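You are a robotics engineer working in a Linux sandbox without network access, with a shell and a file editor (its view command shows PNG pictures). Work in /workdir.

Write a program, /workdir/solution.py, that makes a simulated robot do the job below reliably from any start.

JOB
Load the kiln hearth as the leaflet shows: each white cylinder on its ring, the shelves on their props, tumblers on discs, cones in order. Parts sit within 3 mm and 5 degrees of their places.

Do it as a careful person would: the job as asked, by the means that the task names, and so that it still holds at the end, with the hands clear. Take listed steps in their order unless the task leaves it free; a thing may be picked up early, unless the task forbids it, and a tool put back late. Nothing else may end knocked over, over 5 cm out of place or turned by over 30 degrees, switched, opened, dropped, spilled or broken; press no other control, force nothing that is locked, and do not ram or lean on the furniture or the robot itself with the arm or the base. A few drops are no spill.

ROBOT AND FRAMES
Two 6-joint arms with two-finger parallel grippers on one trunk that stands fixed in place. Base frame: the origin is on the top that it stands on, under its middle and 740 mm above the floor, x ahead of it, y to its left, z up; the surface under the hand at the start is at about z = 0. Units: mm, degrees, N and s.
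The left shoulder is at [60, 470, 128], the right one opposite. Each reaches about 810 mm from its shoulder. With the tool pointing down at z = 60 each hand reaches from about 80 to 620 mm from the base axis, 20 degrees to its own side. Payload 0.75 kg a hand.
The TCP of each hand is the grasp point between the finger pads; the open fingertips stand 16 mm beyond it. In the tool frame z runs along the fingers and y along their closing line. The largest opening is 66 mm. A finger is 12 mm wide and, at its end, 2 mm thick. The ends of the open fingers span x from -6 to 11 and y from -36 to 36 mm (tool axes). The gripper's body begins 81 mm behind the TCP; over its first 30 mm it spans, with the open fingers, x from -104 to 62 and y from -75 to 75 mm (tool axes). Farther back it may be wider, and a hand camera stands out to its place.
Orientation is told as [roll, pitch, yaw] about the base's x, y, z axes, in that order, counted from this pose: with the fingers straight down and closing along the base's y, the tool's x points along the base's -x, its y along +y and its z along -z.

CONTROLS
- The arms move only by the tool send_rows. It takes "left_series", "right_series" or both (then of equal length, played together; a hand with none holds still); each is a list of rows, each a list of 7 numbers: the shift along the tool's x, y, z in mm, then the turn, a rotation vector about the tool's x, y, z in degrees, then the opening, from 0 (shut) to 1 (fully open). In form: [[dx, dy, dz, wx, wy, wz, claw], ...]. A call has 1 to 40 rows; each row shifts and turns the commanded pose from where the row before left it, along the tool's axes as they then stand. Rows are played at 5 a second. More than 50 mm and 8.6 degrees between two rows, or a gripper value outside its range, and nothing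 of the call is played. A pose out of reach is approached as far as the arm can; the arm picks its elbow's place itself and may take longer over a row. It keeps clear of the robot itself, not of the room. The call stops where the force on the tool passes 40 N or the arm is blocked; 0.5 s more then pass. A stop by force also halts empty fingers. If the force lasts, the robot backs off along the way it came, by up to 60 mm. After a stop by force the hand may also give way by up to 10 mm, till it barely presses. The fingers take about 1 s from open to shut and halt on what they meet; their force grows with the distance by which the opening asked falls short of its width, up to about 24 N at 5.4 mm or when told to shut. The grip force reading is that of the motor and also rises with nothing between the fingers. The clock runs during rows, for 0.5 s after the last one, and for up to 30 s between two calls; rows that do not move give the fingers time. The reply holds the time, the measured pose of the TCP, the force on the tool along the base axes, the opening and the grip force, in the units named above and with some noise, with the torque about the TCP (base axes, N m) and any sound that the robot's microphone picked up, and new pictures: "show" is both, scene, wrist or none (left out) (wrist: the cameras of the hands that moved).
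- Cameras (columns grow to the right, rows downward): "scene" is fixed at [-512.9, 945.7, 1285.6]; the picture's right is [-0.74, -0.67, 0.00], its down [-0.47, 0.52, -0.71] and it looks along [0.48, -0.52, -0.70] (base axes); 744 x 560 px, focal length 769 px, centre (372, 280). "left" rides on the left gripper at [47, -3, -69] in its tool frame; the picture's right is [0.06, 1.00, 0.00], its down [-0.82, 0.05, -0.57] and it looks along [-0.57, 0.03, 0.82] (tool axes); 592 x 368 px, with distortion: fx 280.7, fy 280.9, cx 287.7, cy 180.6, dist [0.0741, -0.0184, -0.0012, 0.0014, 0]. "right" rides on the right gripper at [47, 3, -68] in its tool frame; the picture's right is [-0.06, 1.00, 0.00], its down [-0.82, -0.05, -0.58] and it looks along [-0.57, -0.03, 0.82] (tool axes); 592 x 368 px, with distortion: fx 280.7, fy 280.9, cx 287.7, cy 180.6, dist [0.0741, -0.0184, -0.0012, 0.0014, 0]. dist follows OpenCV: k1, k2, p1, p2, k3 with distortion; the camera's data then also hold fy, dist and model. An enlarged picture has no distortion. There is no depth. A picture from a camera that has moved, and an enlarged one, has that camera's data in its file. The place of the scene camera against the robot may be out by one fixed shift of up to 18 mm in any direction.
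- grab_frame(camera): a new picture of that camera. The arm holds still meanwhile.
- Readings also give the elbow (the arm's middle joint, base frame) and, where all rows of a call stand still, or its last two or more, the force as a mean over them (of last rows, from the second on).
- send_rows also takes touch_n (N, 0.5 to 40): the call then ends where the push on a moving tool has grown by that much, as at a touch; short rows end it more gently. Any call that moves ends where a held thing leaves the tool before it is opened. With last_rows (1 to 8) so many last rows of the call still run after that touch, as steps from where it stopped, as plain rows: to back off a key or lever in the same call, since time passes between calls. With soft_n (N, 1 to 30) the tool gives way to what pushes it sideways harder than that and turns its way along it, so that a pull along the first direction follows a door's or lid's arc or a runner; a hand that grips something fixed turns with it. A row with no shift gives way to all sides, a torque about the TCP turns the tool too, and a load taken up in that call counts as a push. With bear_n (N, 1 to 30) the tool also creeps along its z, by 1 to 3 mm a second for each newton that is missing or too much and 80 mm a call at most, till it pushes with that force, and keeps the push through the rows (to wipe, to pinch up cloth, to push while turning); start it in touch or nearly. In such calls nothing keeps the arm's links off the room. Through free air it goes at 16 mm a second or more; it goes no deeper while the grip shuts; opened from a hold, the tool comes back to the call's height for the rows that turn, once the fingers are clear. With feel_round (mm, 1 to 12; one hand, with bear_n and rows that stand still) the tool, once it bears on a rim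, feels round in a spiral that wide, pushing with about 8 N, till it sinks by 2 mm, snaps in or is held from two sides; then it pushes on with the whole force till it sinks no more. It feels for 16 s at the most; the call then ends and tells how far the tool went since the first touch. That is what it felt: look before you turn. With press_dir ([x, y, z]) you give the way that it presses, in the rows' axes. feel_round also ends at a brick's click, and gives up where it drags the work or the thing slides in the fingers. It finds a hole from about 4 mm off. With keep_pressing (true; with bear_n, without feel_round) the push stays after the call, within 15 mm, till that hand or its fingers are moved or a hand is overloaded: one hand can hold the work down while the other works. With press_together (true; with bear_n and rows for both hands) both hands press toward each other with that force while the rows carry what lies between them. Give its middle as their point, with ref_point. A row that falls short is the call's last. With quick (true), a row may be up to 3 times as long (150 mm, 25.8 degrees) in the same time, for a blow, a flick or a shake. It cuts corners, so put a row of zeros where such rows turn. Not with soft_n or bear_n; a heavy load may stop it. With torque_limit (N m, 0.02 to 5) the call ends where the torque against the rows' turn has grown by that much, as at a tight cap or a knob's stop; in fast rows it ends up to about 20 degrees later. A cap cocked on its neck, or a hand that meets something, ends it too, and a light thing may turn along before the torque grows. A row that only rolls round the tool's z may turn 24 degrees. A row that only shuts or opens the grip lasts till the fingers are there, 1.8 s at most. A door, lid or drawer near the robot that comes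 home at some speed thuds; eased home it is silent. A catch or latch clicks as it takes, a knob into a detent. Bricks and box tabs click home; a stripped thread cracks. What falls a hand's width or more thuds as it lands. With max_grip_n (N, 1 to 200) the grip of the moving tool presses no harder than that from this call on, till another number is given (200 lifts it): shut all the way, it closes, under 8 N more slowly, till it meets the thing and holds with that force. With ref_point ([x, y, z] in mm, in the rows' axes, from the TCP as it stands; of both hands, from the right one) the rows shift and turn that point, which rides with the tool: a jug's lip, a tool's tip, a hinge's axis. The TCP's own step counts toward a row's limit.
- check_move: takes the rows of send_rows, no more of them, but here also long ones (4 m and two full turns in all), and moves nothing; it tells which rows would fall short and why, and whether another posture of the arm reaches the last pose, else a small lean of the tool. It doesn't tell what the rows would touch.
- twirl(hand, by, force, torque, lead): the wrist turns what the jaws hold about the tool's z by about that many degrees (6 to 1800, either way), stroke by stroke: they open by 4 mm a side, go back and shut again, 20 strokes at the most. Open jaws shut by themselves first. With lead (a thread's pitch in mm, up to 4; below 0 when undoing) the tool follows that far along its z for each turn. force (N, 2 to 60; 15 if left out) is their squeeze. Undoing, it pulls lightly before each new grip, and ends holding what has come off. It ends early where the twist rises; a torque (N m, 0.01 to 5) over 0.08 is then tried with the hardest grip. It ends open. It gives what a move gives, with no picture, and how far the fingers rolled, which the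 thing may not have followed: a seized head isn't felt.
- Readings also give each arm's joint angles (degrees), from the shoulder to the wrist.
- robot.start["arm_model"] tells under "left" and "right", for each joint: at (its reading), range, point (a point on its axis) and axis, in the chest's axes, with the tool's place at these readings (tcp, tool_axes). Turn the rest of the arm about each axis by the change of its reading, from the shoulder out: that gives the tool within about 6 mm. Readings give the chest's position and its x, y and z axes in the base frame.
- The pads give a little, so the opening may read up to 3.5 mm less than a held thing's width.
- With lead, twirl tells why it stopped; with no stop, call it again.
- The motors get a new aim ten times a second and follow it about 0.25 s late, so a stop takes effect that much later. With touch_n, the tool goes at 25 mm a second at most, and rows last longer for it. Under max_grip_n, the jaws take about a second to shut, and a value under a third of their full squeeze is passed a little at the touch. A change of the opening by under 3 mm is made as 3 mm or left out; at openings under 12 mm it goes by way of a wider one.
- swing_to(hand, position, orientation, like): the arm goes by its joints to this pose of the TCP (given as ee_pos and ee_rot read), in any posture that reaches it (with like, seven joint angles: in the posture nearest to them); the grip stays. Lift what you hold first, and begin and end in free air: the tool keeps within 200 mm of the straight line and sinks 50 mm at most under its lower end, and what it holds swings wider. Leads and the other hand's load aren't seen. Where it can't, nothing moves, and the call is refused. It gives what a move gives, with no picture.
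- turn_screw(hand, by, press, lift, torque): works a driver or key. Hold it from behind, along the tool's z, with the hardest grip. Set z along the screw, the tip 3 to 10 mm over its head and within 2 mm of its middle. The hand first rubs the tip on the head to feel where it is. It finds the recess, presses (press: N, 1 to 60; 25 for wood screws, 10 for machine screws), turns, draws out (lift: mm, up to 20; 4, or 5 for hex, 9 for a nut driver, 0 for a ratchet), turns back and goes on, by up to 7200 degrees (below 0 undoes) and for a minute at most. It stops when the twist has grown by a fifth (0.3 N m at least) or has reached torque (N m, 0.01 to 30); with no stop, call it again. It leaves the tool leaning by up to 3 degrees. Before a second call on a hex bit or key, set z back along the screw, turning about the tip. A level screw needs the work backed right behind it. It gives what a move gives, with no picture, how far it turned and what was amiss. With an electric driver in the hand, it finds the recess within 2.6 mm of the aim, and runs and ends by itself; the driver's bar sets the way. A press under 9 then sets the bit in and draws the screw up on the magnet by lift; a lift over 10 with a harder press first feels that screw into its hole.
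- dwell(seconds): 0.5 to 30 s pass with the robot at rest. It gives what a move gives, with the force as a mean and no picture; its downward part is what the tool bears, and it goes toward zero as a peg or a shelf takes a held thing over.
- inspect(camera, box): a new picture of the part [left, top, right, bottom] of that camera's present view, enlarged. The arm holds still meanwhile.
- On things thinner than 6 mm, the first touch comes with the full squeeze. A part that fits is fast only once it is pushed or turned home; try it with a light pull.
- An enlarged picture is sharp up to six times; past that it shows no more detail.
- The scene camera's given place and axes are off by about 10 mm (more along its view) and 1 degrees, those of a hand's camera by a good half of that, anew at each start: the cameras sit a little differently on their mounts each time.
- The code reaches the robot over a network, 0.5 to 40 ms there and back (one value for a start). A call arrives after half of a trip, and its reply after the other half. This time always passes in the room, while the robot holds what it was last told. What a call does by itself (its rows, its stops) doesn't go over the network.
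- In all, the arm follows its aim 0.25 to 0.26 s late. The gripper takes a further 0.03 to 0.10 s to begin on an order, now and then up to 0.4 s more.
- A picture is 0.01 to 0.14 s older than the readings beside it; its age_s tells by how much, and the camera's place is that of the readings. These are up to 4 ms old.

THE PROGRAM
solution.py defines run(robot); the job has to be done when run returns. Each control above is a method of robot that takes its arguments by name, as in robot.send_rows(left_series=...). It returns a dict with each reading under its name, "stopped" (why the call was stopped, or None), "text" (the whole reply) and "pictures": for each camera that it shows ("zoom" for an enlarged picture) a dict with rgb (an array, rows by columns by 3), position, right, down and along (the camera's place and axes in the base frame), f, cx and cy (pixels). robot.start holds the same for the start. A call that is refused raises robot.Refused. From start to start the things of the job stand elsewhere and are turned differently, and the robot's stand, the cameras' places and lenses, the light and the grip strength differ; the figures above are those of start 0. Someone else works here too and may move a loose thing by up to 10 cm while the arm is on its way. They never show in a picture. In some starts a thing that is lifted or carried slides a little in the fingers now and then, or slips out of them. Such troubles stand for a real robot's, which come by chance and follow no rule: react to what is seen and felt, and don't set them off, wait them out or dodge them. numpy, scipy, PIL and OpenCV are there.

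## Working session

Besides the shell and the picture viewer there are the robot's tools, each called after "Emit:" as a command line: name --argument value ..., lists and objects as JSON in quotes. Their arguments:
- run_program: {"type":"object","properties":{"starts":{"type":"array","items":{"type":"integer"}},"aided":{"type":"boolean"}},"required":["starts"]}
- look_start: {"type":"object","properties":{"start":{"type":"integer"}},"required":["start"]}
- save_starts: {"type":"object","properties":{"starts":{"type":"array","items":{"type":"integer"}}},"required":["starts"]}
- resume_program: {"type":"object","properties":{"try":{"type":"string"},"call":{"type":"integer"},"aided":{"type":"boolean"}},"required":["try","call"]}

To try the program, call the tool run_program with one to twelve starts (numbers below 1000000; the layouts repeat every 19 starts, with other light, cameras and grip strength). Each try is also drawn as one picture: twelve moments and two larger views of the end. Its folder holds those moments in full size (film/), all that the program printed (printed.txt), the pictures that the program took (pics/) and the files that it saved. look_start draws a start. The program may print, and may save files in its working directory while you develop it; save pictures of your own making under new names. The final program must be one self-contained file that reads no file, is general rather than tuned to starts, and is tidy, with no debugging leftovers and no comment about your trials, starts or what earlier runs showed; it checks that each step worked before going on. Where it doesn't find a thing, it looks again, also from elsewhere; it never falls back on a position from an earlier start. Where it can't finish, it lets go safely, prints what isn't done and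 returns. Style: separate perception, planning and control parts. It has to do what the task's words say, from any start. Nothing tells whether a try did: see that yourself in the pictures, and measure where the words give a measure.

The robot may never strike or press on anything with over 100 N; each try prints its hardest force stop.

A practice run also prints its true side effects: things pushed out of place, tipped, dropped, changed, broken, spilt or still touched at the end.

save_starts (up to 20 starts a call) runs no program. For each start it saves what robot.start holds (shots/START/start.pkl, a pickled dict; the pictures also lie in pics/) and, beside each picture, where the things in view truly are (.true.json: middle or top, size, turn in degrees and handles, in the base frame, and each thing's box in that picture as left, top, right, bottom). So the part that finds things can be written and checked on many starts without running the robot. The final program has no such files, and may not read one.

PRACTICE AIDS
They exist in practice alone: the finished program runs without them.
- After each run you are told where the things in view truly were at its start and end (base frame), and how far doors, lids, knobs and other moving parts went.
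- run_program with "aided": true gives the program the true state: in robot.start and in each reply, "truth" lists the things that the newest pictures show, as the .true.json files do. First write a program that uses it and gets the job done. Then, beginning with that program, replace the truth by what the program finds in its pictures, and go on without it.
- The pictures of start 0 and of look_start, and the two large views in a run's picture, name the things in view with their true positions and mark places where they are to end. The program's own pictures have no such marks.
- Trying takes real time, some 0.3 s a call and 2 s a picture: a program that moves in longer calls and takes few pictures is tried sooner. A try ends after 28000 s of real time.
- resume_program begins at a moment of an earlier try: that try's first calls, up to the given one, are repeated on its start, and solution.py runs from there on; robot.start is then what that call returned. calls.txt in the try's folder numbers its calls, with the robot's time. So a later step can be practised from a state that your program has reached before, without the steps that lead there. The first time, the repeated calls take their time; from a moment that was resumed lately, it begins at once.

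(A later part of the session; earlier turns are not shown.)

```bash
cd /workdir; wc -l src/*; cat src/b2_things.py src/e2_grasps.py
```

```text
   326 src/a_geometry.py
   159 src/b1_robot.py
   221 src/b2_things.py
   289 src/c_vision.py
   174 src/d1_calibration.py
   320 src/d2_finder.py
   219 src/d3_tracking.py
   136 src/e1_routes.py
   236 src/e2_grasps.py
   215 src/e3_transfers.py
   153 src/f1_arm.py
    61 src/g1_cell.py
   204 src/g2_survey.py
   309 src/g3_handling.py
   108 src/h_job.py
  3130 total


# ======================================================================================================
# Models: the things of the job, and the leaflet's plan
# ======================================================================================================

HEARTH_TOP, POCKET_DEPTH = 46.0, 5.0
RINGS = {"wide": (31, 43, 0), "narrow": (21, -43, 40), "medium": (26, -43, -34)}
POCKETS = [(x, y) for x in (43, -43) for y in (94, -94)]
BOARD_SIZE, BOARD_TOP, SLAT_TOP = (290, 260), 9.0, 17.0
SOCKETS, SOCKET_DEPTH, SOCKET_PLAY = (34, 0, -34), 9.0, 0.6
CONE_RADII = (10.4, 3.95)
TOLERANCE = np.array([3.0, 5.0])   # mm and degrees


def hearth_shape():
    """The hearth; its x points to the rear, its origin lies on the table under the plate's middle."""
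    shape = Shape(3.0).add_box(rectangle(176, 250), 26, HEARTH_TOP, 0, (0, 1, 1))
    for radius, x, y in RINGS.values():
        shape.add_ring(radius, 1.8, x, y, HEARTH_TOP)
    for x, y in POCKETS:
        shape.add_recess(rectangle(58.5, 30.4, x, y), HEARTH_TOP, 0.5)
    shape.solids += [block((-90, -127, 0), (90, 127, 26)), block((-120, -50, 5), (-90, 50, 22))]
    return shape


def plaque_shape():
    shape = Shape(2.0).add_box(rectangle(29.7, 99.7), -7, 7)
    for y in SOCKETS:
        shape.add_recess(polygon(12.0, 3, 0, y), 6, 1.0)   # the lower edge of its bevel
    return shape


def tile_shape():
    shape = Shape(2.0).add_box(rectangle(33.8, 35.9), -35, -28.2, 1.2, (0.3, 0.3, 1), Shape.ROUND)
    shape.add_box(rectangle(7.1, 35.9), -28.2, -11, 1.2, (0, 0.3, 0), Shape.ROUND)
    return shape.add_box(rectangle(7.2, 35.9), -11, 19, 1.2, (0.7, 1, 1), Shape.ROUND)


def shelf_shape():
    shape = Shape(4.0).add_box(rectangle(58, 226), -5, 5, (1, 0, 1))
    shape.samples[np.abs(shape.samples[:, 3]) > 0.5, 16] *= 3   # the short edges alone fix it lengthwise
    return shape


def cone_shape():
    base, top = (at_height(polygon(radius, 3), z) for radius, z in zip(CONE_RADII, (-30, 30)))
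    return Shape(2.0).add_prism(base, top, 0, (0.7, 1, 2.5))


def board_shape(with_rack):
    shape = Shape(5.0).add_box(rectangle(*BOARD_SIZE), 0, BOARD_TOP, 0, (0.3, 0, 1))
    if with_rack:
        shape.add_box(rectangle(34, 124, -116, -60), BOARD_TOP, 17, 0, (0.3, 0, 1))
    else:
        for y in (80, -80):
            shape.add_box(rectangle(160, 12, 58, y), BOARD_TOP, SLAT_TOP, 0, (0, 0, 0.3))
    return shape


def leaflet_shape():
    """The leaflet on its stand; the origin is the middle of its lower edge."""
    side = np.array([[0, 0, 0], [188, 0, 0], [166, 0, 252]], float)
    shape = solids_shape(Solid(np.vstack([side + Y * 210, side - Y * 210])))
    corners = [side[0] + Y * 210, side[0] - Y * 210, side[2] - Y * 210, side[2] + Y * 210]
    face = unit(cross(corners[1] - corners[0], corners[2] - corners[1]))
    for start, end in zip(corners, corners[1:] + corners[:1]):
        tangent = unit(end - start)
        shape.add_edge(along(start, end, 6.0), tangent, face, face, bright=cross(face, tangent))
    return shape


HEARTH = hearth_shape()
BOARDS = {1: board_shape(False), -1: board_shape(True)}
LEAFLET = leaflet_shape()
TABLETOP = Shape(8.0).add_box(rectangle(800, 1400), -30, 0, 0, (0, 0, 1))
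WALLS = solids_shape(block((400, -900, 0), (600, 900, 1200)), block((-600, -900, 0), (600, -700, 1200)))
GROUND = Body(solids_shape(block((-2000, -2000, -100), (2000, 2000, 0))), np.eye(4))


@dataclass(eq=False)
class Kind:
    """A kind of part, in the frame in which it is loaded: z up, x to the hearth's rear."""
    name: str
    shape: Shape
    tint: tuple            # log(red / green) and log(blue / green), less those of the grey table
    turns: int             # it looks the same after 1 / turns of a turn about its z; 0 for a round part
    rests: tuple = (-Z,)   # the directions that can point down when it lies at rest, the usual one first
    flips: bool = False    # it looks the same upside down
    mottle: float = 0.0    # how far its tint varies from spot to spot

    @property
    def vivid(self):
        """Whether its colour sets it apart from the table and the boards."""
        return np.linalg.norm(self.tint) > 0.4

    @cached_property
    def symmetries(self):
        count = self.turns or 24
        spins = [make_pose(turn(Z * 360 * i / count)) for i in range(count)]
        return np.array(spins + [spin @ make_pose(turn(X * 180)) for spin in spins if self.flips])

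    @cached_property
    def mass_centre(self):
        corners = self.shape.corners
        grid = np.array(list(itertools.product(*np.linspace(corners.min(0), corners.max(0), 24).T)))
        return Z * grid[Body(self.shape, np.eye(4)).distance(grid) < 0.01, 2].mean()

    def resting(self, down, x, y, level, yaw):
        """The pose in which it lies on a level with the given direction down."""
        axis = cross(down, -Z) if abs(down[2]) < 0.999 else X
        rotation = turn(Z * yaw) @ turn(unit(axis) * angle_between(down, -Z))
        return make_pose(rotation, (x, y, level + (self.shape.corners @ down).max()))

    def yaws(self, down, step):
        """The yaws at which it looks different, when it lies with the given direction down."""
        same = sum(angle_between(symmetry[:3, :3] @ down, down) < 1 for symmetry in self.symmetries)
        return np.linspace(0, 360 / same, 1 if same > 6 else int(np.ceil(360 / same / step)), endpoint=False)


def leaning(towards, angle):
    """The direction that points down in a part that leans by the angle."""
    return np.sin(np.radians(angle)) * towards - np.cos(np.radians(angle)) * Z


def cup(name, diameter, height, tint):
    return Kind(name, Cylinder(diameter / 2, height, 2.0, 1.8, 3.4, 7.0), tint, 0, (-Z, X, leaning(X, 15), Z))


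def cone(name, tint):
    return Kind(name, cone_shape(), tint, 3, (-Z, unit([-60, 0, 3.22]), leaning(-X, 25), leaning(-X, 55)))


WHITE = (0.04, -0.02)
WIDE = cup("wide cylinder", 56, 48, WHITE)
MEDIUM = cup("medium cylinder", 46, 54, WHITE)
NARROW = cup("narrow cylinder", 36, 60, WHITE)
GREEN = cup("green tumbler", 42, 52, (-0.21, -0.15))
BLUE = cup("blue tumbler", 42, 52, (-0.24, 0.34))
PROP = Kind("prop", Shape().add_box(rectangle(54, 26), -37.5, 37.5, (1, 0, 1)), (0.21, -0.31), 2,
            (-Z, Y, leaning(Y, 22), leaning(X, 16), X), True)
SHELF = Kind("shelf", shelf_shape(), (0.04, -0.15), 2, (-Z, Z), True, 0.08)
DISC = Kind("disc", Cylinder(25.96, 8, 1.0, 1.0), (0.52, -0.31), 0, (-Z, Z, leaning(X, 15), leaning(X, 40)), True)
PLAQUE = Kind("plaque", plaque_shape(), (0.01, 0.02), 1, (-Z, X, -X, leaning(X, 18), leaning(-X, 18), Z))
TILE = Kind("tile", tile_shape(), (0.47, -0.18), 2, (-Z, unit([47.2, 0, 13.3]), leaning(Y, 15), leaning(X, 15), Y))
YELLOW = cone("yellow cone", (0.12, -0.76))
PINK = cone("pink cone", (0.43, 0.11))
PURPLE = cone("purple cone", (0.22, 0.47))
CONES = [YELLOW, PINK, PURPLE]
KINDS = [WIDE, MEDIUM, NARROW, GREEN, BLUE, PROP, SHELF, DISC, PLAQUE, TILE, *CONES]
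COUNTS = {kind: {PROP: 4, SHELF: 2, DISC: 2}.get(kind, 1) for kind in KINDS}


@dataclass(eq=False)
class Part(Body):
    """A body of a kind."""
    kind: Kind = None


def part(kind, pose):
    return Part(kind.shape, pose, kind)


def twins(thing, others):
    """A cone's mirror images in its faces share many edges with it; these are the ones that would rest better."""
    def oddness(pose):
        downs = -(pose @ thing.kind.symmetries)[:, 2, :3]
        lean = min(angle_between(downs, rest).min() for rest in thing.kind.rests[:2])
        sunk = -min(body.distance(transform(pose, thing.shape.corners)).min() for body in supports)
        return lean + 3 * max(sunk - 1, 0)

    if thing.kind not in CONES:
        return []
    supports = [GROUND, *(body for body in others if body.shape in (HEARTH, SHELF.shape, *BOARDS.values()))]
    foot, top = (np.array([-radius / 2, 0, z]) for radius, z in zip(CONE_RADII, (-30, 30)))
    images = thing.pose @ thing.kind.symmetries @ motion(np.append(np.zeros(3), 180 * unit(top - foot)), foot)
    return [part(thing.kind, pose) for pose in images if oddness(pose) < oddness(thing.pose) - 2]


@dataclass(eq=False)
class Slot:
    """A place in the leaflet: its pose in the hearth's frame, and the places that it rests on."""
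    name: str
    kind: Kind
    pose: np.ndarray
    bases: tuple = ()
    depth: float = 0.0   # of the recess that it goes into

    @property
    def level(self):
        return transform(self.pose, self.kind.shape.corners)[:, 2].min()


def leaflet_plan():
    """The places in the order of the leaflet's steps."""
    def slot(name, kind, x, y, level, bases=(), depth=0.0):
        return Slot(name, kind, kind.resting(-Z, x, y, level - depth, 0), tuple(bases), depth)

    def top(base):
        return transform(base.pose, base.kind.shape.corners)[:, 2].max()

    rows, sides = {"rear": 43, "front": -43}, {"left": 1, "right": -1}
    cups = [slot(kind.name, kind, *RINGS[ring][1:], HEARTH_TOP)
            for ring, kind in (("narrow", NARROW), ("wide", WIDE), ("medium", MEDIUM))]
    props = {(row, side): slot(f"{row} {side} prop", PROP, x, 94 * sides[side], HEARTH_TOP, (), POCKET_DEPTH)
             for side in ("right", "left") for row, x in rows.items()}
    rear, front = (slot(f"{row} shelf", SHELF, x, 0, top(props[row, "left"]), [props[row, side] for side in sides])
                   for row, x in rows.items())
    discs = [slot(f"{side} disc", DISC, 43, 55 * sign, top(rear), [rear]) for side, sign in sides.items()]
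    tumblers = [slot(kind.name, kind, *disc.pose[:2, 3], top(disc), [disc]) for kind, disc in zip((GREEN, BLUE), discs)]
    plaque = slot("plaque", PLAQUE, -43, 40, top(front), [front])
    tile = slot("tile", TILE, -43, -65, top(front), [front])
    cones = [slot(kind.name, kind, -43, 40 + y, top(plaque), [plaque], SOCKET_DEPTH)
             for kind, y in zip(CONES, SOCKETS)]
    return [*cups, *props.values(), rear, front, *discs, *tumblers, plaque, tile, *cones]


PLAN = leaflet_plan()
LEVELS = {kind: np.array([0, BOARD_TOP, SLAT_TOP, *(slot.level for slot in PLAN if slot.kind in (kind, WIDE, DISC))])
          for kind in KINDS}
LEVELS[SHELF] = LEVELS[SHELF][LEVELS[SHELF] != BOARD_TOP]   # on a board, the shelves lie on its slats


# ======================================================================================================
# Planning: grasps, and the room that they need
# ======================================================================================================

class Relief:
    """A map of heights that tells quickly how much room there is for a hand coming from above."""

    CELL, ORIGIN, SIZE = 1.5, np.array([-150.0, -960.0]), np.array([700, 1280])
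    MARGINS = np.array([0, 1.5, 3, 6, 12])
    UPWARD = 0.4   # a gap above a surface counts as 1 / UPWARD times as wide as one beside it

    def __init__(self, bodies):
        self.heights = np.zeros(self.SIZE, np.float32)
        for body in [*bodies, *GUARDS]:
            for solid in body.shape.solids:
                self.draw(solid, body.pose)
        kernels = [cv2.getStructuringElement(cv2.MORPH_ELLIPSE, (2 * round(margin / self.CELL) + 1,) * 2)
                   for margin in self.MARGINS]
        self.layers = np.array([cv2.dilate(self.heights, kernel).ravel() + np.float32(self.UPWARD * margin)
                                for kernel, margin in zip(kernels, self.MARGINS)])
        self.spikes = np.vstack([np.zeros((0, 3)), *(transform(body.pose, SPIKES[body.shape])
                                                     for body in bodies if body.shape in SPIKES)])

    def cells(self, points):
        return np.clip(((points[..., :2] - self.ORIGIN) / self.CELL + 0.5).astype(np.int32), 0, self.SIZE - 1)

    def draw(self, solid, pose):
        cells = self.cells(transform(pose, solid.corners))
        (x0, y0), (x1, y1) = cells.min(0), cells.max(0) + 1
        xs, ys = (np.arange(a, b, dtype=np.float32) * self.CELL + origin
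                  for a, b, origin in zip((x0, y0), (x1, y1), self.ORIGIN))
        top, bottom = np.full((2, len(xs), len(ys)), [[[2000]], [[-2000]]], np.float32)
        for nx, ny, nz, offset in solid.planes @ inverse(pose):
            level = -(nx * xs[:, None] + ny * ys + offset - 0.3 * np.hypot(nx, ny)) / (nz if abs(nz) > 1e-4 else 1e-4)
            top, bottom = (np.minimum(top, level), bottom) if nz > -1e-4 else (top, np.maximum(bottom, level))
        patch = self.heights[x0:x1, y0:y1]
        patch[...] = np.maximum(patch, np.where(top >= bottom, top, 0))

    def height(self, points):
        return self.heights[tuple(np.moveaxis(self.cells(points), -1, 0))]

    def room(self, poses, points):
        """For each pose, the margin that the points (one set, or one for each pose) keep from the relief."""
        rooms = np.zeros(len(poses))
        for first in range(0, len(poses), 400):
            rows = slice(first, first + 400)
            placed = transform_each(poses[rows], points if points.ndim == 2 else points[rows])
            cells = self.cells(placed) @ [self.SIZE[1], 1]
            gaps = np.array([(placed[..., 2] - layer[cells]).min(1) for layer in self.layers])
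            shares = np.clip(gaps[:-1] / np.maximum(gaps[:-1] - gaps[1:], 1e-6), 0, 1)
            rooms[rows] = np.diff(self.MARGINS) @ shares
        return rooms

    def hand_room(self, tools, opening):
        """The margin of the open hand. Thin parts could slip between its points, so theirs are tested against it."""
        rooms = self.room(tools, hand_points([opening])[0])
        offsets = self.spikes - tools[:, None, :3, 3]
        tool, spike = np.nonzero((dot(offsets, offsets) < 200 ** 2) & (rooms[:, None] > 0))
        points = np.einsum("kji,kj->ki", tools[tool, :3, :3], offsets[tool, spike])
        beside = np.column_stack([points[:, 0], np.abs(points[:, 1]) - opening / 2, points[:, 2]])
        for shape, growths, own in ((FINGER, FINGER_GROWTHS, beside), (PALM, PALM_GROWTHS, points)):
            for solid, growth in zip(shape.solids, growths):
                np.minimum.at(rooms, tool, solid.distance(own) - growth)
        return rooms

    def free_spots(self, table, radius, near, count):
        """Level spots on the table or on its boards, well spread: roomy ones that are not far from some points."""
        steps = cv2.morphologyEx(self.heights, cv2.MORPH_GRADIENT, np.ones((3, 3), np.uint8)) > 1.0
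        level, low = (cv2.distanceTransform((~mask).astype(np.uint8), cv2.DIST_L2, 5) * self.CELL
                      for mask in (steps, self.heights > SLAT_TOP + 1))
        spots = level_grid((340, 0), 260, 640, 10.0)
        cells = tuple(self.cells(spots).T)
        spots[:, 2] = self.heights[cells]
        rooms = np.where((level[cells] > radius + 6) & (low[cells] > radius + 14), np.minimum(low[cells], 90), 0)
        rooms[table.distance(spots * [1, 1, 0] - 15 * Z) > -14] = 0
        rooms[np.min([np.linalg.norm(spots - shoulder(side), axis=1) for side in SIDES.values()], axis=0) > 600] = 0
        rooms /= 1 + np.linalg.norm(spots[:, None] - near, axis=2).mean(1) / 500
        return spots[[column for _, column in best_ratings(rooms[None], spots, count, 60)]]


def spread_points(shape, spacings, growths):
    """Points on a shape's solids, each solid with its own spacing and grown by its own margin."""
    points = []
    for solid, spacing, growth in zip(shape.solids, spacings, growths):
        _, first = np.unique(np.floor(solid.surface / spacing), axis=0, return_index=True)
        own = np.vstack([solid.corners, solid.surface[first]])
        points.append(own + growth * unit(own - solid.centre))
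    return np.vstack(points)


FINGER_GROWTHS, PALM_GROWTHS = (0, 1, 3), (7, 5, 7, 7)
FINGER_POINTS = spread_points(FINGER, (5, 10, 20), FINGER_GROWTHS)
PALM_POINTS = spread_points(PALM, (20, 16, 20, 40), PALM_GROWTHS)
SPIKES = {kind.shape: spread_points(kind.shape, (14, 14, 14), (0, 0, 0)) for kind in (TILE, *CONES)}
LINK_POINTS = {index: spread_points(LINKS[index], (60, 60), (12, 12)) for index in (2, 3, 4)}
FINGER_GAP = 5.0       # between each finger and the part on the way down to it
HOVER = 55.0           # how far above a grasp or a place the hand stops to look
STEEPEST = 58.0        # the tool's largest angle from pointing down
TIGHTEST = 1.0         # the least room between the hand and other things
RELAY_COST = 5.0
SKEWS = (0, 7, -7, 14, -14)
FIRM, GENTLE = 200.0, 4.5   # limits of the grip force in N, for lifting a part and for sliding it


def hand_points(openings):
    fingers = FINGER_POINTS + np.asarray(openings)[:, None, None] / 2 * Y
    palms = np.broadcast_to(PALM_POINTS, (len(fingers), *PALM_POINTS.shape))
    return np.concatenate([fingers, fingers * [1, -1, 1], palms], axis=1)


@dataclass
class Grasps:
    """Poses of the tool in a part's frame, with the width held, the spot touched, a cost and a force for each."""
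    tools: np.ndarray
    widths: np.ndarray
    contacts: np.ndarray
    costs: np.ndarray
    forces: np.ndarray

    def __getitem__(self, index):
        return Grasps(*(column[index] for column in vars(self).values()))

    @property
    def openings(self):
        return np.minimum(self.widths + 2 * FINGER_GAP, WIDEST)

    def skewed(self, angle):
        """The same grasps with the tool leaning along its closing line; the part rights itself between the pads."""
        lifts = np.maximum(self.openings / 2 * np.sin(np.radians(abs(angle))) - 2.5, 0)
        lifted = shifted(self.tools, -lifts[:, None] * self.tools[:, :3, 2])
        return replace(self, tools=lifted @ motion(np.array([0, 0, 0, angle, 0, 0]), PADS))


def grasp_fan(contact, closing, width, cost=0.0, depth=7.0, floor=None, step=10):
    """Grasps that close along one line, coming from all round it; the fingertips stay above a floor, if given."""
    for angle in range(0, 360, step):
        approach = turn(closing * angle) @ -Z
        rotation = np.column_stack([cross(closing, approach), closing, approach])
        tool = make_pose(rotation, contact - rotation @ [1.5, 0, FINGERTIP - depth])
        if floor is not None and approach[2] < 0:
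            tool[2, 3] += max(0.0, floor - transform(tool, FINGER.solids[0].corners)[:, 2].min())
        if floor is None or approach[2] < -0.5:
            yield tool, width, contact, cost, FIRM


def cone_fans():
    """Across a face and the opposite edge.

    A lying cone's faces slope too much to lift it by; a gentle grip on them can only slide it. It is lifted from end
    to end or, where it overhangs a step, by the two edges of the face that it lies on.
    """
    def radius(z):
        return np.interp(z, (-30, 30), CONE_RADII)

    def from_lying(z, closing, width, floor, force):
        return [(inverse(lying) @ tool, width, z * Z, 6.0, force)
                for tool, *_ in grasp_fan(transform(lying, z * Z) * [1, 1, 0], closing, width, depth=0.0, floor=floor)]

    lying, fans = YELLOW.resting(YELLOW.rests[1], 0, 0, 0, 0), []
    for side in (1, -1):
        fans += [grasp_fan(np.array([radius(z) / 4, 0, z]), side * X, 1.5 * radius(z), cost)
                 for z, cost in ((6, 0), (16, 1), (-2, 2.5))]
        fans += [grasp_fan(np.array([-radius(z) / 2, 0, z]), side * Y, 3 ** 0.5 * radius(z), cost, depth=4.5)
                 for z, cost in ((9, 5), (15, 6), (2, 6.5))]
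        fans += [from_lying(0, side * X, 60.0, 1.3, FIRM),
                 from_lying(-8, side * Y, 3 ** 0.5 * radius(-8) - 2, 1.8, GENTLE)]
    return fans


def grasps_of(kind):
    width, length, height = np.ptp(kind.shape.corners, axis=0)
    if kind is DISC:
        fans = [grasp_fan(-1.5 * Z, Y, width, depth=3.0, floor=-2.4)]
    elif kind is SHELF:
        fans = [grasp_fan(y * Y, X, width, cost + abs(y) / 6, depth, floor, 5)
                for depth, floor, cost in ((8.0, -9.0, 0.0), (3.0, -3.4, 3.0)) for y in (0, 12, -12)]
    elif kind is PLAQUE:
        fans = [grasp_fan(y * Y, side * X, width, abs(y) / 12, depth=5.0) for y in (0, 15, -15) for side in (1, -1)]
        fans += [grasp_fan(Z, side * X, width, 0.2, depth=3.0, floor=-4.0) for side in (1, -1)]
    elif kind is PROP:
        fans = [grasp_fan(z * Z, axis, size, cost + extra) for z, cost in ((24, 0.0), (30, 0.8), (12, 0.5), (0, 1.0))
                for axis, size, extra in ((Y, length, 0.0), (X, width, 0.5))]
    elif kind is TILE:
        fans = [grasp_fan(z * Z, axis, size, cost + extra) for z, cost in ((5, 0.0), (11, 0.7), (-9, 1.5))
                for axis, size, extra in ((X, 7.0, 0.0), (Y, length, 2.0))]
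    elif kind in CONES:
        fans = cone_fans()
    else:
        fans = [grasp_fan(z * Z, Y, width, cost)
                for z, cost in ((height / 2 - 13, 0.0), (height / 2 - 7, 0.8), (0, 0.8), (13 - height / 2, 1.5))]
    grasps = Grasps(*(np.array(column, float) for column in zip(*itertools.chain(*fans))))
    backs = hand_points(grasps.widths)[:, hand_points([0])[0, :, 2] < -45]
    return grasps[Body(kind.shape, np.eye(4)).distance(transform_each(grasps.tools, backs)).min(1) > 3]


GRASPS = {kind: grasps_of(kind) for kind in KINDS}


def leeway(joints):
    """The joints' room; that of a nearly straight elbow counts for less, as it yields little reach."""
    return np.fmin(joint_room(joints), 0.4 * (joints[:, 2] - USABLE_JOINTS[0, 2]))


def station_costs(model, kind, poses, grasps, relief, start=None):
    """The cost of each grasp (columns) on the part at each pose (rows), and its best tool pose among the symmetries."""
    turned = poses[:, None] @ kind.symmetries
    approaches = turned[..., 2, :3] @ grasps.tools[:, :3, 2].T
    slopes = np.degrees(np.arcsin(np.clip(np.abs(turned[..., 2, :3] @ grasps.tools[:, :3, 1].T), 0, 1)))
    station, symmetry, grasp = np.nonzero((approaches < -np.cos(np.radians(STEEPEST))) & (slopes < 32))
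    tools = turned[station, symmetry] @ grasps.tools[grasp]
    joints = model.rough_joints(tools)
    reach = np.minimum(leeway(joints), leeway(model.rough_joints(shifted(tools, HOVER * Z))))
    station, symmetry, grasp, tools, joints, reach = (
        column[reach > 1.5] for column in (station, symmetry, grasp, tools, joints, reach))
    levers = np.einsum("kij,kj->ki", turned[station, symmetry, :3, :3], grasps.contacts[grasp] - kind.mass_centre)
    costs = ((angle_between(tools[:, :3, 2], -Z) / 32) ** 2 + (slopes[station, symmetry, grasp] / 12) ** 2
             + (angle_between(tools[:, :3, :3] @ model.mount[:3, 2], -Z) / 62) ** 4 + (7 / reach) ** 2
             + dot(levers[:, :2], levers[:, :2]) / 16 ** 2 + (np.minimum(levers[:, 2], 0) / 10) ** 2)
    if start is not None:
        costs += travel(start, joints) / 250
    rooms = np.zeros(len(costs))
    for opening in np.unique(grasps.openings[grasp]):
        same = grasps.openings[grasp] == opening
        rooms[same] = relief.hand_room(tools[same], opening)
    roomy = rooms > TIGHTEST
    frames = model.frames(joints[roomy])
    for index, points in LINK_POINTS.items():
        rooms[roomy] = np.minimum(rooms[roomy], relief.room(frames[:, index], points))
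    costs += np.where(rooms > TIGHTEST, (5.5 / np.maximum(rooms, TIGHTEST)) ** 2, np.inf)
    least = np.full((len(poses), len(grasps.costs)), np.inf)
    best = np.zeros((*least.shape, 4, 4))
    order = np.argsort(-costs)
    least[station[order], grasp[order]], best[station[order], grasp[order]] = costs[order], tools[order]
    return least, best
```

```bash
cd /workdir; cat src/e3_transfers.py src/h_job.py
```

```text
# ======================================================================================================
# Planning: the transfers that take a part to its place
# ======================================================================================================

@dataclass
class Transfer:
    """One hand takes a part with one grasp and sets it down at a goal; the cost includes what must follow."""
    thing: Part
    arm: object
    grasp: Grasps
    tool: np.ndarray
    skew: float
    goal: np.ndarray
    final: bool
    cost: float


def way_out(tool):
    """The direction nearest to up in which open fingers slide off a part."""
    return unit(Z - tool[:3, 1] * tool[2, 1])


def lookout(model, tool, opening, obstacles):
    """A pose back from a grasp, from which the hand's camera sees the part and the way down to it is free."""
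    hover = shifted(tool, HOVER * way_out(tool))
    for distance, share in itertools.product((110, 80, 140, 55), (0, 0.35, 0.7, 1)):
        pose = shifted(tool, distance * unit((1 - share) * way_out(tool) - share * tool[:3, 2]))
        _, row, depth = transform(inverse(pose @ model.mount), transform(tool, 20 * Z))
        joints = model.joints(straight_line(pose, hover, 15.0))
        if abs(row) < 0.5 * depth and joint_room(joints).min() > 1:
            gaps = arm_clearance(model, joints, opening, obstacles, limit=16)
            if gaps.min() >= gaps[-1] - 1:
                return pose
    return hover


def relay_poses(kind, relief, table, near, downs):
    """Poses in which a part can be set down on free spots."""
    poses = []
    for down in downs:
        rest = kind.resting(down, 0, 0, 0, 0)
        radius = np.linalg.norm(transform(rest, kind.shape.corners)[:, :2], axis=1).max()
        poses += [kind.resting(down, *spot, yaw) for spot in relief.free_spots(table, radius, near, 16 // len(downs))
                  for yaw in kind.yaws(down, 30)]
    return np.array(poses).reshape(-1, 4, 4)


def overhanging_poses(kind, relief, world):
    """Poses in which a cone lies on a board with its thin half over the edge."""
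    lying = kind.resting(kind.rests[1], 0, 0, BOARD_TOP, 0)
    outwards = turn(Z * -np.degrees(np.arctan2(lying[1, 2], lying[0, 2])))
    poses, corners = [], at_height(rectangle(*BOARD_SIZE), 0)
    for board, (start, end) in itertools.product(world.boards, zip(corners, np.roll(corners, -1, 0))):
        axes = np.column_stack([cross(unit(end - start), Z), unit(end - start), Z])
        poses += [board.pose @ make_pose(axes @ outwards, spot) @ lying for spot in along(start, end, 28.0)]
    poses = np.array(poses)
    return poses[(relief.room(shifted(poses, 5 * Z), kind.shape.solids[0].surface) > 11)
                 & (world.table.distance(poses[:, :3, 3] * [1, 1, 0] - 15 * Z) < -14)]


def pick_costs(arm, thing, relief):
    """For each grasp on a part: its cost, the tool's pose and its skew, which is tried if nothing else is easy."""
    grasps, options = GRASPS[thing.kind], []
    for skew in SKEWS:
        costs, tools = station_costs(arm.model, thing.kind, thing.pose[None], grasps.skewed(skew), relief, arm.joints)
        options.append((costs[0] + 0.9 * abs(skew), tools[0], np.full(len(grasps.costs), skew)))
        if options[0][0].min() < 15 or thing.kind in (DISC, SHELF):
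            break
    columns = [np.array(column) for column in zip(*options)]
    return [column[columns[0].argmin(0), np.arange(len(grasps.costs))] for column in columns]


def plan_placing(arm, thing, width, goals, relief):
    """The best of the goals for a part as it lies in the fingers, turned as suits the hand.

    Also returns from how high the part has to be let go, if the fingertips would touch down before it.
    """
    grip = inverse(thing.pose) @ arm.tool
    grasp = Grasps(grip[None], np.array([width]), transform(grip, PADS)[None], np.zeros(1), np.array([FIRM]))
    for drop in (0.0, 1.5, 3.0, 4.5):
        costs, tools = station_costs(arm.model, thing.kind, shifted(goals, drop * Z), grasp, relief, arm.joints)
        if costs.min(initial=np.inf) < np.inf:
            return shifted(tools[costs.argmin(), 0] @ inverse(grip), -drop * Z), drop
    raise Trouble(f"the {thing.kind.name} can't be set down as it is held")


class Planner:
    """Chooses the next transfer, and shuns those that have failed."""

    def __init__(self, world, arms):
        self.world, self.arms = world, arms
        self.failures = []   # transfers, each with how much it counts against its grasp

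    def penalties(self, kind):
        """For each arm and grasp, a cost that grows ever faster with the failures of grasps like it."""
        grasps = GRASPS[kind]
        counts = np.zeros((len(self.arms), len(grasps.costs)))
        for failed, weight in self.failures:
            if failed.thing.kind is kind:
                angles = angle_between(grasps.tools[:, :3, 2], failed.grasp.tools[:3, 2])
                alike = np.exp(-(angles / 15) ** 2) * (np.abs(grasps.widths - failed.grasp.widths) < 1)
                counts += weight * np.outer([1.0 if arm is failed.arm else 0.4 for arm in self.arms], alike)
        return 2 * counts + 3 * counts ** 2

    def transfer(self, thing, target, ignored=()):
        """The first transfer of the best way that brings a part to the target; with none, to any free spot.

        A way is one transfer, or leads over one or two free spots where the part is taken anew.
        """
        kind, grasps, relief = thing.kind, GRASPS[thing.kind], Relief(self.world.bodies(thing, *ignored))
        everything = np.tile(grasps.forces == FIRM, (len(self.arms), 1))
        handling = np.where(everything, grasps.costs + self.penalties(kind), np.inf)

        def costs_at(poses, wanted):
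            costs = np.full((len(poses), *wanted.shape), np.inf)
            for index, arm in enumerate(self.arms):
                costs[:, index, wanted[index]] = station_costs(arm.model, kind, poses, grasps[wanted[index]], relief)[0]
            return costs

        def cheapest(totals, goals, final):
            goal, arm, grasp = np.unravel_index(totals.argmin(), totals.shape)
            return Transfer(thing, self.arms[arm], grasps[grasp], tools[arm, grasp], skews[arm, grasp],
                            goals[goal], final, totals.min())

        picks, tools, skews = map(np.array, zip(*(pick_costs(arm, thing, relief) for arm in self.arms)))
        picks, ends = picks + handling, [thing.pose] if target is None else [thing.pose, target]
        places = np.full(picks.shape, np.inf) if target is None else costs_at(target[None], everything)[0]
        best = cheapest((picks + places)[None], [target], True)
        least = picks.min() + (0 if target is None else (places + handling).min() + RELAY_COST)
        for downs in ([-Z], kind.rests[:2]):
            if least == np.inf or best.cost < least + (1.5 if len(downs) == 1 else 15):
                break
            relays = relay_poses(kind, relief, self.world.table, np.array(ends)[:, :3, 3], downs)
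            if kind in CONES and len(downs) > 1:
                relays = np.vstack([relays, overhanging_poses(kind, relief, self.world)])
            if len(relays):
                wanted = (picks < picks.min() + 8) | (places < places.min() + 5) if len(downs) == 1 else everything
                stations = costs_at(relays, wanted)
                onward = np.linalg.norm(relays[:, None, :3, 3] - np.array(ends)[:, :3, 3], axis=2).sum(1) / 500
                if target is not None:
                    last = (stations + places + handling).min((1, 2)) + RELAY_COST
                    arrivals = (stations + last[:, None, None]).min(0)
                    onward += np.minimum(last, (stations + arrivals + handling).min((1, 2)) + RELAY_COST)
                relayed = cheapest(picks + stations + onward[:, None, None], relays, False)
                best = relayed if relayed.cost < best.cost else best
        return best

    def slide(self, thing):
        """The transfer that slides a part along its level to where it is easiest to lift; None if there is none."""
        kind, grasps, relief = thing.kind, GRASPS[thing.kind], Relief(self.world.bodies(thing))
        gentle, points = grasps.forces == GENTLE, thing.shape.solids[0].surface
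        shifts = np.arange(15, 95, 15)[:, None, None] * at_height(polygon(1, 16), 0)
        poses = np.array([shifted(thing.pose, shift) for shift in shifts.reshape(-1, 3)])
        level = relief.height(poses[:, :3, 3]) == relief.height(thing.position)
        free = level & (relief.room(shifted(poses, 3 * Z), points) > 3)
        lifts = np.min([station_costs(arm.model, kind, poses, grasps[~gentle], relief)[0].min(1)
                        for arm in self.arms], axis=0)
        plans = []
        for arm, penalties in zip(self.arms, self.penalties(kind)):
            picks, tools, skews = pick_costs(arm, thing, relief)
            on_way = np.where(free[:, None] & gentle, station_costs(arm.model, kind, poses, grasps, relief)[0], np.inf)
            worst = np.maximum.accumulate(on_way.reshape(len(shifts), -1)).reshape(on_way.shape)
            totals = picks + penalties + worst + (lifts + np.linalg.norm(shifts, axis=2).ravel() / 30)[:, None]
            goal, grasp = np.unravel_index(totals.argmin(), totals.shape)
            plans.append(Transfer(thing, arm, grasps[grasp], tools[grasp], skews[grasp],
                                  poses[goal], False, totals.min()))
        return min((plan for plan in plans if plan.cost < np.inf), key=lambda plan: plan.cost, default=None)

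    def with_clearing(self, transfer, target, kept=()):
        """The transfer, or one that takes a neighbour out of its way if that is worth it."""
        thing = transfer.thing
        spots = np.array([thing.position] if target is None else [thing.position, target[:3, 3]])
        gaps = {other: other.distance(spots).min() - thing.shape.bounds[1]
                for other in self.world.loose if other is not thing and other not in kept}
        near = sorted((other for other in gaps if gaps[other] < 70), key=gaps.get)
        if transfer.cost < 12 or not near or self.transfer(thing, target, near).cost + 9 >= transfer.cost:
            return transfer
        costs = {other: self.transfer(thing, target, [other]).cost for other in near[:4]}
        for other in sorted(costs, key=costs.get):
            clearing = self.transfer(other, None)
            if not kept:
                clearing = self.with_clearing(clearing, None, [thing])
            if clearing.cost < np.inf and (transfer.cost == np.inf or clearing.cost + costs[other] < transfer.cost):
                return clearing
        return transfer

    def topmost(self, thing):
        """The part itself or, if others lie over it, the one of them that has to go first."""
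        lifted = [part(thing.kind, shifted(thing.pose, height * Z)) for height in (8, 25, 50)]
        over = [other for other in self.world.parts if other.position[2] > thing.position[2] + 2
                and other not in self.world.riders(thing) and any(overlap(body, other, 2.5) for body in lifted)]
        return self.topmost(max(over, key=lambda other: other.position[2])) if over else thing

    def options(self, slot):
        """Parts, each with the pose that it has to be taken to (None: out of the way), to get on with a slot."""
        place = part(slot.kind, self.world.target(slot))
        lifted = part(slot.kind, shifted(place.pose, 2 * Z))
        there = [thing for thing in self.world.loose if overlap(lifted, thing, -3.0)]
        if self.topmost(place) not in [place, *there]:
            return [(self.topmost(place), None)]
        strangers = [thing for thing in there if thing.kind is not slot.kind or len(there) > 1]
        things = strangers or there or [thing for thing in self.world.loose if thing.kind is slot.kind]
        return [(top, place.pose if top is thing and not strangers else None)
                for thing in things for top in [self.topmost(thing)]]

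    def next_transfer(self, slot):
        """The transfer that brings a slot nearer to being loaded; None if there is none."""
        plans = [(self.transfer(thing, target), target) for thing, target in self.options(slot)]
        for transfer, target in sorted(plans, key=lambda plan: plan[0].cost + 10 * (plan[1] is None)):
            transfer = self.with_clearing(transfer, target)
            if transfer.cost < np.inf:
                return transfer
        return next(filter(None, (self.slide(transfer.thing) for transfer, _ in plans)), None)


# ======================================================================================================
# The job
# ======================================================================================================

class Job:
    """Loads the leaflet's places in their order, and checks each."""

    MOST_STEPS = 18   # for any one place

    def __init__(self, robot):
        self.cell = Cell(robot)
        self.world = self.cell.world
        self.surveyor = Surveyor(self.cell)
        self.planner = Planner(self.world, self.cell.arms)
        self.steps, self.placings = Counter(), Counter()

    @property
    def open_slots(self):
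        return [slot for slot in PLAN if slot not in self.world.loaded]

    def prepare(self):
        self.surveyor.calibrate()
        self.surveyor.survey()
        self.surveyor.search_everywhere(2)

    def choose(self, slot):
        """The next transfer for a slot. While there is none, the parts for it are looked at anew."""
        world = self.world
        for _ in range(5):
            if not any(thing.kind is slot.kind for thing in world.loose):
                self.surveyor.search_everywhere(2)
            transfer = self.planner.next_transfer(slot)
            if transfer:
                return transfer
            log("NOTE no transfer")  # dev
            world.trim_clutter(5.0)
            for thing in [thing for thing in world.loose if thing.kind is slot.kind]:
                world.forget(thing)
                self.surveyor.search(thing.position)
        raise Trouble(f"no {slot.kind.name} was found that the hands can take")

    def limit(self, slot):
        """The share of the tolerance that a part may use: the more often it was placed, the more."""
        return min(0.58 + 0.08 * self.placings[slot], 0.93)

    def review(self):
        """Look the load over; a part that others hold in place is only taken up again if it is beyond the tolerance."""
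        free = [slot for slot, thing in self.world.loaded.items()
                if not slot.depth and self.planner.topmost(thing) is thing]
        self.surveyor.review({slot: self.limit(slot) + 0.06 if slot in free else 1.0 for slot in PLAN})

    def advance(self, slot):
        """Count a part that is seen at a slot as loaded, or else make one transfer towards that."""
        self.steps[slot] += 1
        if self.steps[slot] > self.MOST_STEPS:
            raise Trouble(f"the {slot.name} could not be brought to its place")
        for thing in self.world.loose:
            if thing.kind is slot.kind and self.world.error(slot, thing) < self.limit(slot):
                return self.world.count_loaded(slot, thing)
        checkpoint(self)  # dev
        transfer = self.choose(slot)
        log(f"{slot.name}: {transfer.thing.kind.name} at {transfer.thing.position} by {transfer.arm.hand} tilt {angle_between(transfer.tool[:3, 2], -Z):.0f} skew {transfer.skew} cost {transfer.cost:.1f} final {transfer.final} to {transfer.goal[:3, 3]}")  # dev
        self.world.unload(transfer.thing)
        handler = Handler(self.cell, transfer, slot)
        try:
            handler.run()
            self.placings[slot] += transfer.final
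            if transfer.final: log(f"RESULT {slot.name} {3 * self.world.error(slot, transfer.thing):.1f} mm {misplacement(transfer.thing, self.world.target(slot))[1]:.1f} deg")  # dev
        except Trouble as trouble:
            self.take_stock(transfer, trouble)
            if np.linalg.norm((handler.mishap - self.world.hearth.position)[:2]) < 220:
                self.review()

    def take_stock(self, transfer, trouble):
        """After a transfer has failed, find what has moved and note what to shun."""
        if isinstance(trouble, Shifted):
            self.surveyor.follow_hearth()
        else:
            self.planner.failures.append((transfer, 0.4 if isinstance(trouble, Lost) else 1.0))
        if isinstance(trouble, Lost):
            log("LOST", trouble)  # dev
            self.surveyor.search(trouble.near)

    def work(self):
        """Load everything; the load is looked over before the shelves cover it, and at the end."""
        for stage in (list(itertools.takewhile(lambda slot: slot.kind is not SHELF, PLAN)), PLAN):
            while self.open_slots and self.open_slots[0] in stage:
                self.advance(self.open_slots[0])
                if not self.open_slots or self.open_slots[0] not in stage:
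                    self.review()

    def withdraw(self):
        for arm in self.cell.arms:
            self.cell.park(arm)


def run(robot):
    job = Job(robot)
    try:
        job.prepare()
        job.work()
    except (Trouble, robot.Refused) as trouble:
        print(f"Stopped: {trouble}.")
    job.withdraw()
    names = [slot.name for slot in job.open_slots]
    print(f"Not loaded: {', '.join(names)}." if names else "The hearth is loaded as the leaflet shows.")
```

```bash
cd /workdir; cat dev/ck.py; cat dev/p2.py; ls runs/035_start100/ck; cat src/a_geometry.py
```

```text
"""offline access to checkpoints: job=ck('023_start21',1196)"""
import os,sys; sys.path.insert(0,'/workdir/dev'); os.makedirs('/tmp/ck',exist_ok=True); os.chdir('/tmp/ck')
import live
from live import *
def ck(run,n):
    live.ST['robot']=type('R',(),{'n':0})()
    return undump(f'/workdir/runs/{run}/ck/{n}.pkl')
"""plan whole job from the first checkpoint of runs"""
from ck import *
import glob
for run in sys.argv[1:]:
  try:
    n=min(int(os.path.basename(f)[:-4]) for f in glob.glob(f'/workdir/runs/{run}/ck/*.pkl'))
    job=ck(run,n); w=job.world; pl=job.planner; out=[]; t=time.time()
    for p in w.parts: p.shape=p.kind.shape; p.pose=seated(p)
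    for slot in PLAN:
        if not any(p.kind is slot.kind for p in w.loose):
            out.append(f'(no {slot.name})'); p=part(slot.kind,w.target(slot)); w.parts.append(p); w.loaded[slot]=p; continue
        for k in range(6):
            for q in range(4):
                tr=pl.next_transfer(slot)
                if tr: break
                w.trim_clutter(6.); out.append('trim')
            if not tr:
                out.append(f'**{slot.name} NONE**'); p=[p for p in w.loose if p.kind is slot.kind][0]; p.pose=w.target(slot); w.loaded[slot]=p; break
            txt=f'{tr.arm.hand[0]}{angle_between(tr.tool[:3,2],-Z):.0f}/{tr.cost:.0f}'+(f's{tr.skew}' if tr.skew else '')
            if not tr.final or tr.cost>12: out.append(f'{slot.name}:{"" if tr.thing.kind is slot.kind else "["+tr.thing.kind.name+"]"}{txt}'+('' if tr.final else f'->{tr.goal[:3,3].astype(int).tolist()}'))
            tr.thing.pose=tr.goal
            if tr.final: w.loaded[slot]=tr.thing; break
    print(run,int(run.split('start')[1])%19,f'{time.time()-t:.0f}s',w.hearth.position[:2].astype(int),'; '.join(out),flush=True)
  except Exception as e: print(run,'ERR',repr(e))
214.pkl
241.pkl
285.pkl
327.pkl
366.pkl
404.pkl
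445.pkl
566.pkl
672.pkl
694.pkl
737.pkl
"""Load the kiln hearth as the leaflet shows.

Sections: geometry, models of the things and of the robot, perception, planning, control, the job.
Lengths are in mm and angles in degrees. A pose is a 4 x 4 matrix; a twist is a shift followed by a
rotation vector, both along the base axes.
"""
import contextlib
import copy
import itertools
from collections import Counter
from dataclasses import dataclass, replace
from functools import cached_property

import cv2
import numpy as np
from scipy.cluster.hierarchy import fcluster, linkage
from scipy.optimize import least_squares
from scipy.spatial import ConvexHull
from scipy.spatial.transform import Rotation

# ======================================================================================================
# Geometry
# ======================================================================================================

X, Y, Z = np.eye(3)
NEXT, PREVIOUS = np.array([[1, 2, 0], [2, 0, 1]])


def unit(v):
    v = np.asarray(v, float)
    return v / np.maximum(np.sqrt(dot(v, v)), 1e-12)[..., None]


def cross(a, b):
    return a.take(NEXT, -1) * b.take(PREVIOUS, -1) - a.take(PREVIOUS, -1) * b.take(NEXT, -1)


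def dot(a, b):
    return np.einsum("...i,...i->...", a, b)


def turn(rotation_vector):
    return cv2.Rodrigues(np.radians(np.asarray(rotation_vector, float)))[0]


def turn_vector(matrix):
    return Rotation.from_matrix(matrix).as_rotvec(degrees=True)


def angle_between(a, b):
    return np.degrees(np.arccos(np.clip(dot(unit(a), unit(b)), -1, 1)))


def make_pose(rotation=np.eye(3), position=(0, 0, 0)):
    pose = np.eye(4)
    pose[:3, :3], pose[:3, 3] = rotation, position
    return pose


def flat_pose(x, y, z, yaw=0.0):
    return make_pose(turn(Z * yaw), (x, y, z))


def yaw_of(pose):
    return np.degrees(np.arctan2(pose[1, 0] - pose[0, 1], pose[0, 0] + pose[1, 1]))


def inverse(pose):
    return make_pose(pose[:3, :3].T, -pose[:3, :3].T @ pose[:3, 3])


def transform(pose, points):
    return points @ pose[:3, :3].T + pose[:3, 3]


def transform_each(poses, points):
    return points @ np.swapaxes(poses[:, :3, :3], 1, 2) + poses[:, None, :3, 3]


def shifted(poses, shift):
    poses = poses.copy()
    poses[..., :3, 3] += shift
    return poses


def motion(twist, pivot):
    """The rigid motion that turns about the pivot and shifts it by the twist."""
    rotation = turn(twist[3:])
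    return make_pose(rotation, pivot + twist[:3] - rotation @ pivot)


def twist_between(start, end, pivot=None):
    """The twist about the pivot (the start's origin if none) that takes one pose to the other."""
    pivot = start[:3, 3] if pivot is None else pivot
    change = end @ inverse(start)
    return np.concatenate([transform(change, pivot) - pivot, turn_vector(change[:3, :3])])


def blend(start, end, share):
    return motion(twist_between(start, end) * share, start[:3, 3]) @ start


def straight_line(start, end, spacing=8.0):
    steps = int(np.linalg.norm(twist_between(start, end) * [1, 1, 1, 3, 3, 3]) / spacing) + 1
    return np.array([blend(start, end, share) for share in np.linspace(0, 1, steps + 1)])


def rectangle(size_x, size_y, x=0.0, y=0.0):
    return np.array([[1, -1], [1, 1], [-1, 1], [-1, -1]]) * [size_x / 2, size_y / 2] + [x, y]


def polygon(radius, corners, x=0.0, y=0.0):
    angles = np.arange(corners) * 2 * np.pi / corners
    return np.column_stack([np.cos(angles), np.sin(angles)]) * radius + [x, y]


def at_height(outline, z):
    return np.column_stack([outline, np.full(len(outline), float(z))])


def along(start, end, spacing):
    count = max(2, int(round(np.linalg.norm(end - start) / spacing)))
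    return start + np.outer((np.arange(count) + 0.5) / count, end - start)


class Solid:
    """A convex solid, as its corners and its faces' planes."""

    def __init__(self, corners):
        hull = ConvexHull(corners)
        self.corners = np.asarray(corners, float)[hull.vertices]
        self.planes = np.unique(hull.equations.round(5) + 0.0, axis=0)
        self.triangles = np.asarray(corners, float)[hull.simplices]
        self.centre = (self.corners.min(0) + self.corners.max(0)) / 2
        self.radius = np.linalg.norm(self.corners - self.centre, axis=1).max()

    def distance(self, points):
        return (points @ self.planes[:, :3].T + self.planes[:, 3]).max(-1)

    def blocks(self, points, eye, margin):
        """Which points the solid, grown by the margin, hides from the eye."""
        rays = eye - points
        near = np.linalg.norm(cross(unit(rays), self.centre - points), axis=1) < self.radius + 2 * abs(margin)
        hidden = np.zeros(len(points), bool)
        if near.any():
            outside = points[near] @ self.planes[:, :3].T + self.planes[:, 3] - margin
            rate = rays[near] @ self.planes[:, :3].T
            crossing = -outside / np.where(np.abs(rate) < 1e-9, 1e-9, rate)
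            enter = np.where(rate <= -1e-9, crossing, 0).max(1)
            leave = np.where(rate > -1e-9, crossing, 1).min(1)
            hidden[near] = np.maximum(enter, 0) < np.minimum(leave, 1)
        return hidden

    @cached_property
    def surface(self):
        """Points spread over the surface, closer together on small solids."""
        points, spacing = [], max(3.5, self.radius / 6)
        for a, b, c in self.triangles:
            steps = int(np.ceil(max(map(np.linalg.norm, (b - a, c - a, c - b))) / spacing * 2))
            i, j = np.triu_indices(steps + 1)
            points.append(a + np.outer(i / steps, b - a) + np.outer(1 - j / steps, c - a))
        points = np.vstack(points)
        _, first = np.unique(np.floor(points / spacing), axis=0, return_index=True)
        return np.vstack([self.corners, points[first]])


def block(low, high):
    return Solid(np.array(list(itertools.product(*zip(low, high))), float))


class Shape:
    """A thing's model: convex solids, and samples of the edges that a camera can see on it.

    A sample has a core point, a tangent, the normals of the two faces that meet there, the width by which the
    edge is chamfered or rounded, a weight, a mark and, where it is known, the direction towards its brighter side.
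    """

    LEFT, RIGHT, INSIDE, ROUND = 1, -1, 2, 3

    def __init__(self, spacing=2.5):
        self.spacing = spacing
        self.solids = []
        self.samples = np.zeros((0, 18))

    def add_edge(self, core, tangent, face_a, face_b, radius=0.0, weight=1.0, bright=(0, 0, 0), mark=0):
        columns = [np.broadcast_to(v, core.shape) for v in (core, tangent, face_a, face_b, bright)]
        columns += [np.full((len(core), 1), float(v)) for v in (radius, weight, mark)]
        self.samples = np.vstack([self.samples, np.hstack(columns)])
        return self

    def add_prism(self, bottom, top, chamfers=0.0, weights=(0.5, 1.0, 1.0), mark=0):
        """A solid between two outlines; the chamfers and weights are those of its bottom, side and top edges."""
        self.solids.append(Solid(np.vstack([bottom, top])))
        axis = unit(cross(top[1] - top[0], top[2] - top[1]))
        walls = unit(cross(np.roll(bottom, -1, 0) - bottom, top - bottom))
        for i, wall in enumerate(walls):
            j = (i + 1) % len(walls)
            edges = ((bottom[i], bottom[j], -axis), (bottom[j], top[j], walls[j]), (top[i], top[j], axis))
            for (start, end, face), radius, weight in zip(edges, np.broadcast_to(chamfers, 3), weights):
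                if weight:
                    inward = (wall + face) / (1 + wall @ face)
                    core = along(start, end, self.spacing) - radius * inward
                    self.add_edge(core, unit(end - start), wall, face, radius, weight, mark=mark)
        return self

    def add_box(self, outline, low, high, *edges):
        return self.add_prism(at_height(outline, low), at_height(outline, high), *edges)

    def circle(self, radius, x, y, z):
        outward = at_height(polygon(1, int(2 * np.pi * radius / self.spacing)), 0)
        return outward * radius + [x, y, z], cross(Z, outward), outward

    def add_ring(self, radius, width, x, y, z):
        """A dark ring drawn on a level face."""
        for side in (1, -1):
            core, tangent, outward = self.circle(radius + side * width / 2, x, y, z)
            self.add_edge(core, tangent, Z, Z, bright=side * outward)
        return self

    def add_recess(self, outline, z, weight):
        """The mouth of a recess in a level face."""
        corners = at_height(outline, z)
        for start, end in zip(corners, np.roll(corners, -1, 0)):
            tangent = unit(end - start)
            self.add_edge(along(start, end, self.spacing), tangent, Z, Z, 0, weight, cross(tangent, Z))
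        return self

    @cached_property
    def corners(self):
        return np.vstack([solid.corners for solid in self.solids])

    @cached_property
    def bounds(self):
        """The centre and radius of a ball that holds the shape."""
        centre = (self.corners.min(0) + self.corners.max(0)) / 2
        return centre, np.linalg.norm(self.corners - centre, axis=1).max()

    def thinned(self, count):
        """The same shape with at most so many edge samples."""
        thin = copy.copy(self)
        thin.samples = self.samples[np.unique(np.linspace(0, len(self.samples) - 1, count).astype(int))]
        return thin

    def edges_seen_from(self, eye):
        """The samples as seen from one or many eyes in the shape's frame; those that face away have no weight.

        A chamfer that shows has two edges, which lie by its split on either side of its point.
        """
        core, tangent, face_a, face_b, bright = (self.samples[:, i:i + 3] for i in range(0, 15, 3))
        radius, weight, is_round = self.samples[:, 15:16], self.samples[:, 16], self.samples[:, 17] == self.ROUND
        sight, middle = unit(eye[..., None, :] - core), unit(face_a + face_b)
        a, b = dot(face_a, sight), dot(face_b, sight)
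        crease = (a > 0) & (b > 0)
        split = radius * (face_a - face_b) / 2 * ((dot(middle, sight) > 0) & ~is_round)[..., None]
        bulge = np.where((a > b)[..., None], radius * face_a - split, radius * face_b + split)
        if is_round.any():
            across = unit(cross(np.broadcast_to(tangent, sight.shape), sight))
            outward = across * np.sign(dot(across, middle))[..., None]
            bulge = np.where(is_round[:, None], radius * unit(crease[..., None] * middle + 0.5 * outward), bulge)
        sharpness = np.where(is_round, np.minimum(0.5 / (radius[:, 0] + 1e-6), 1), 1.0)
        showing = np.where(crease, sharpness, np.clip(np.maximum(a, b) / 0.06, 0, 1))
        return core + bulge, tangent, bright, split, weight * showing


class Cylinder(Shape):
    """An upright cylinder about the origin with chamfers; or, if its wall and floor are given, a rounded cup."""

    def __init__(self, radius, height, foot, lip, wall=0.0, floor=0.0):
        super().__init__()
        self.radius, self.bore, self.top = radius, radius - wall, height / 2
        self.solids = [Solid(np.vstack([at_height(polygon(radius, 20), z) for z in (-self.top, self.top)]))]
        rim = self.ROUND if wall else 0
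        core, tangent, outward = self.circle(radius - foot, 0, 0, foot - self.top)
        self.add_edge(core, tangent, outward, -Z, foot, 0.7, mark=rim)
        core, tangent, outward = self.circle(radius - lip, 0, 0, self.top - lip)
        self.add_edge(core, tangent, outward, Z, lip, mark=rim)
        for mark in (self.LEFT, self.RIGHT):
            self.add_edge(along(Z * (foot - self.top), Z * (self.top - lip), self.spacing), Z, Z, Z, mark=mark)
        if wall:
            core, tangent, outward = self.circle(self.bore + lip, 0, 0, self.top - lip)
            self.add_edge(core, tangent, -outward, Z, lip, mark=rim)
            core, tangent, outward = self.circle(self.bore, 0, 0, floor - self.top)
            self.add_edge(core, tangent, -outward, Z, weight=0.7, mark=self.INSIDE)

    def edges_seen_from(self, eye):
        points, *directions, weight = super().edges_seen_from(eye)
        core, mark, eye = self.samples[:, :3], self.samples[:, 17], eye[..., None, :]
        radial = unit(eye * [1, 1, 0])
        cosine = np.minimum(self.radius / np.maximum(dot(radial, eye), 1e-6), 1)[..., None]
        sides = core + self.radius * (cosine * radial + mark[:, None] * np.sqrt(1 - cosine ** 2) * cross(Z, radial))
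        at_mouth = core + (eye - core) * ((self.top - core[:, 2]) / np.maximum(eye[..., 2] - core[:, 2], 1))[..., None]
        through_mouth = np.linalg.norm(at_mouth[..., :2], axis=-1) < self.bore - 0.7
        weight = np.where(mark == self.INSIDE, weight * through_mouth, weight)
        is_side = np.abs(mark) == 1
        slant = np.clip(5 * (dot(radial, eye) - self.radius) / np.linalg.norm(eye, axis=-1), 0, 1)
        return np.where(is_side[:, None], sides, points), *directions, np.where(is_side, slant, weight)


@dataclass(eq=False)
class Body:
    """A shape at a pose."""
    shape: Shape
    pose: np.ndarray

    @property
    def position(self):
        return self.pose[:3, 3]

    @property
    def corners(self):
        return transform(self.pose, self.shape.corners)

    def hides(self, points, eye, margin):
        centre, radius = self.shape.bounds
        centre, middle = transform(self.pose, centre), points.mean(0) if len(points) else eye
        sight = middle - eye
        nearest = eye + sight * np.clip((centre - eye) @ sight / (sight @ sight + 1), 0, 1)
        if np.linalg.norm(centre - nearest) > radius + np.abs(points - middle).max(initial=0) * 1.8 + 2 * abs(margin):
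            return np.zeros(len(points), bool)
        local = inverse(self.pose)
        points, eye = transform(local, points), transform(local, eye)
        return np.any([solid.blocks(points, eye, margin) for solid in self.shape.solids], axis=0)

    def distance(self, points):
        points = transform(inverse(self.pose), points)
        return np.min([solid.distance(points) for solid in self.shape.solids], axis=0)
```

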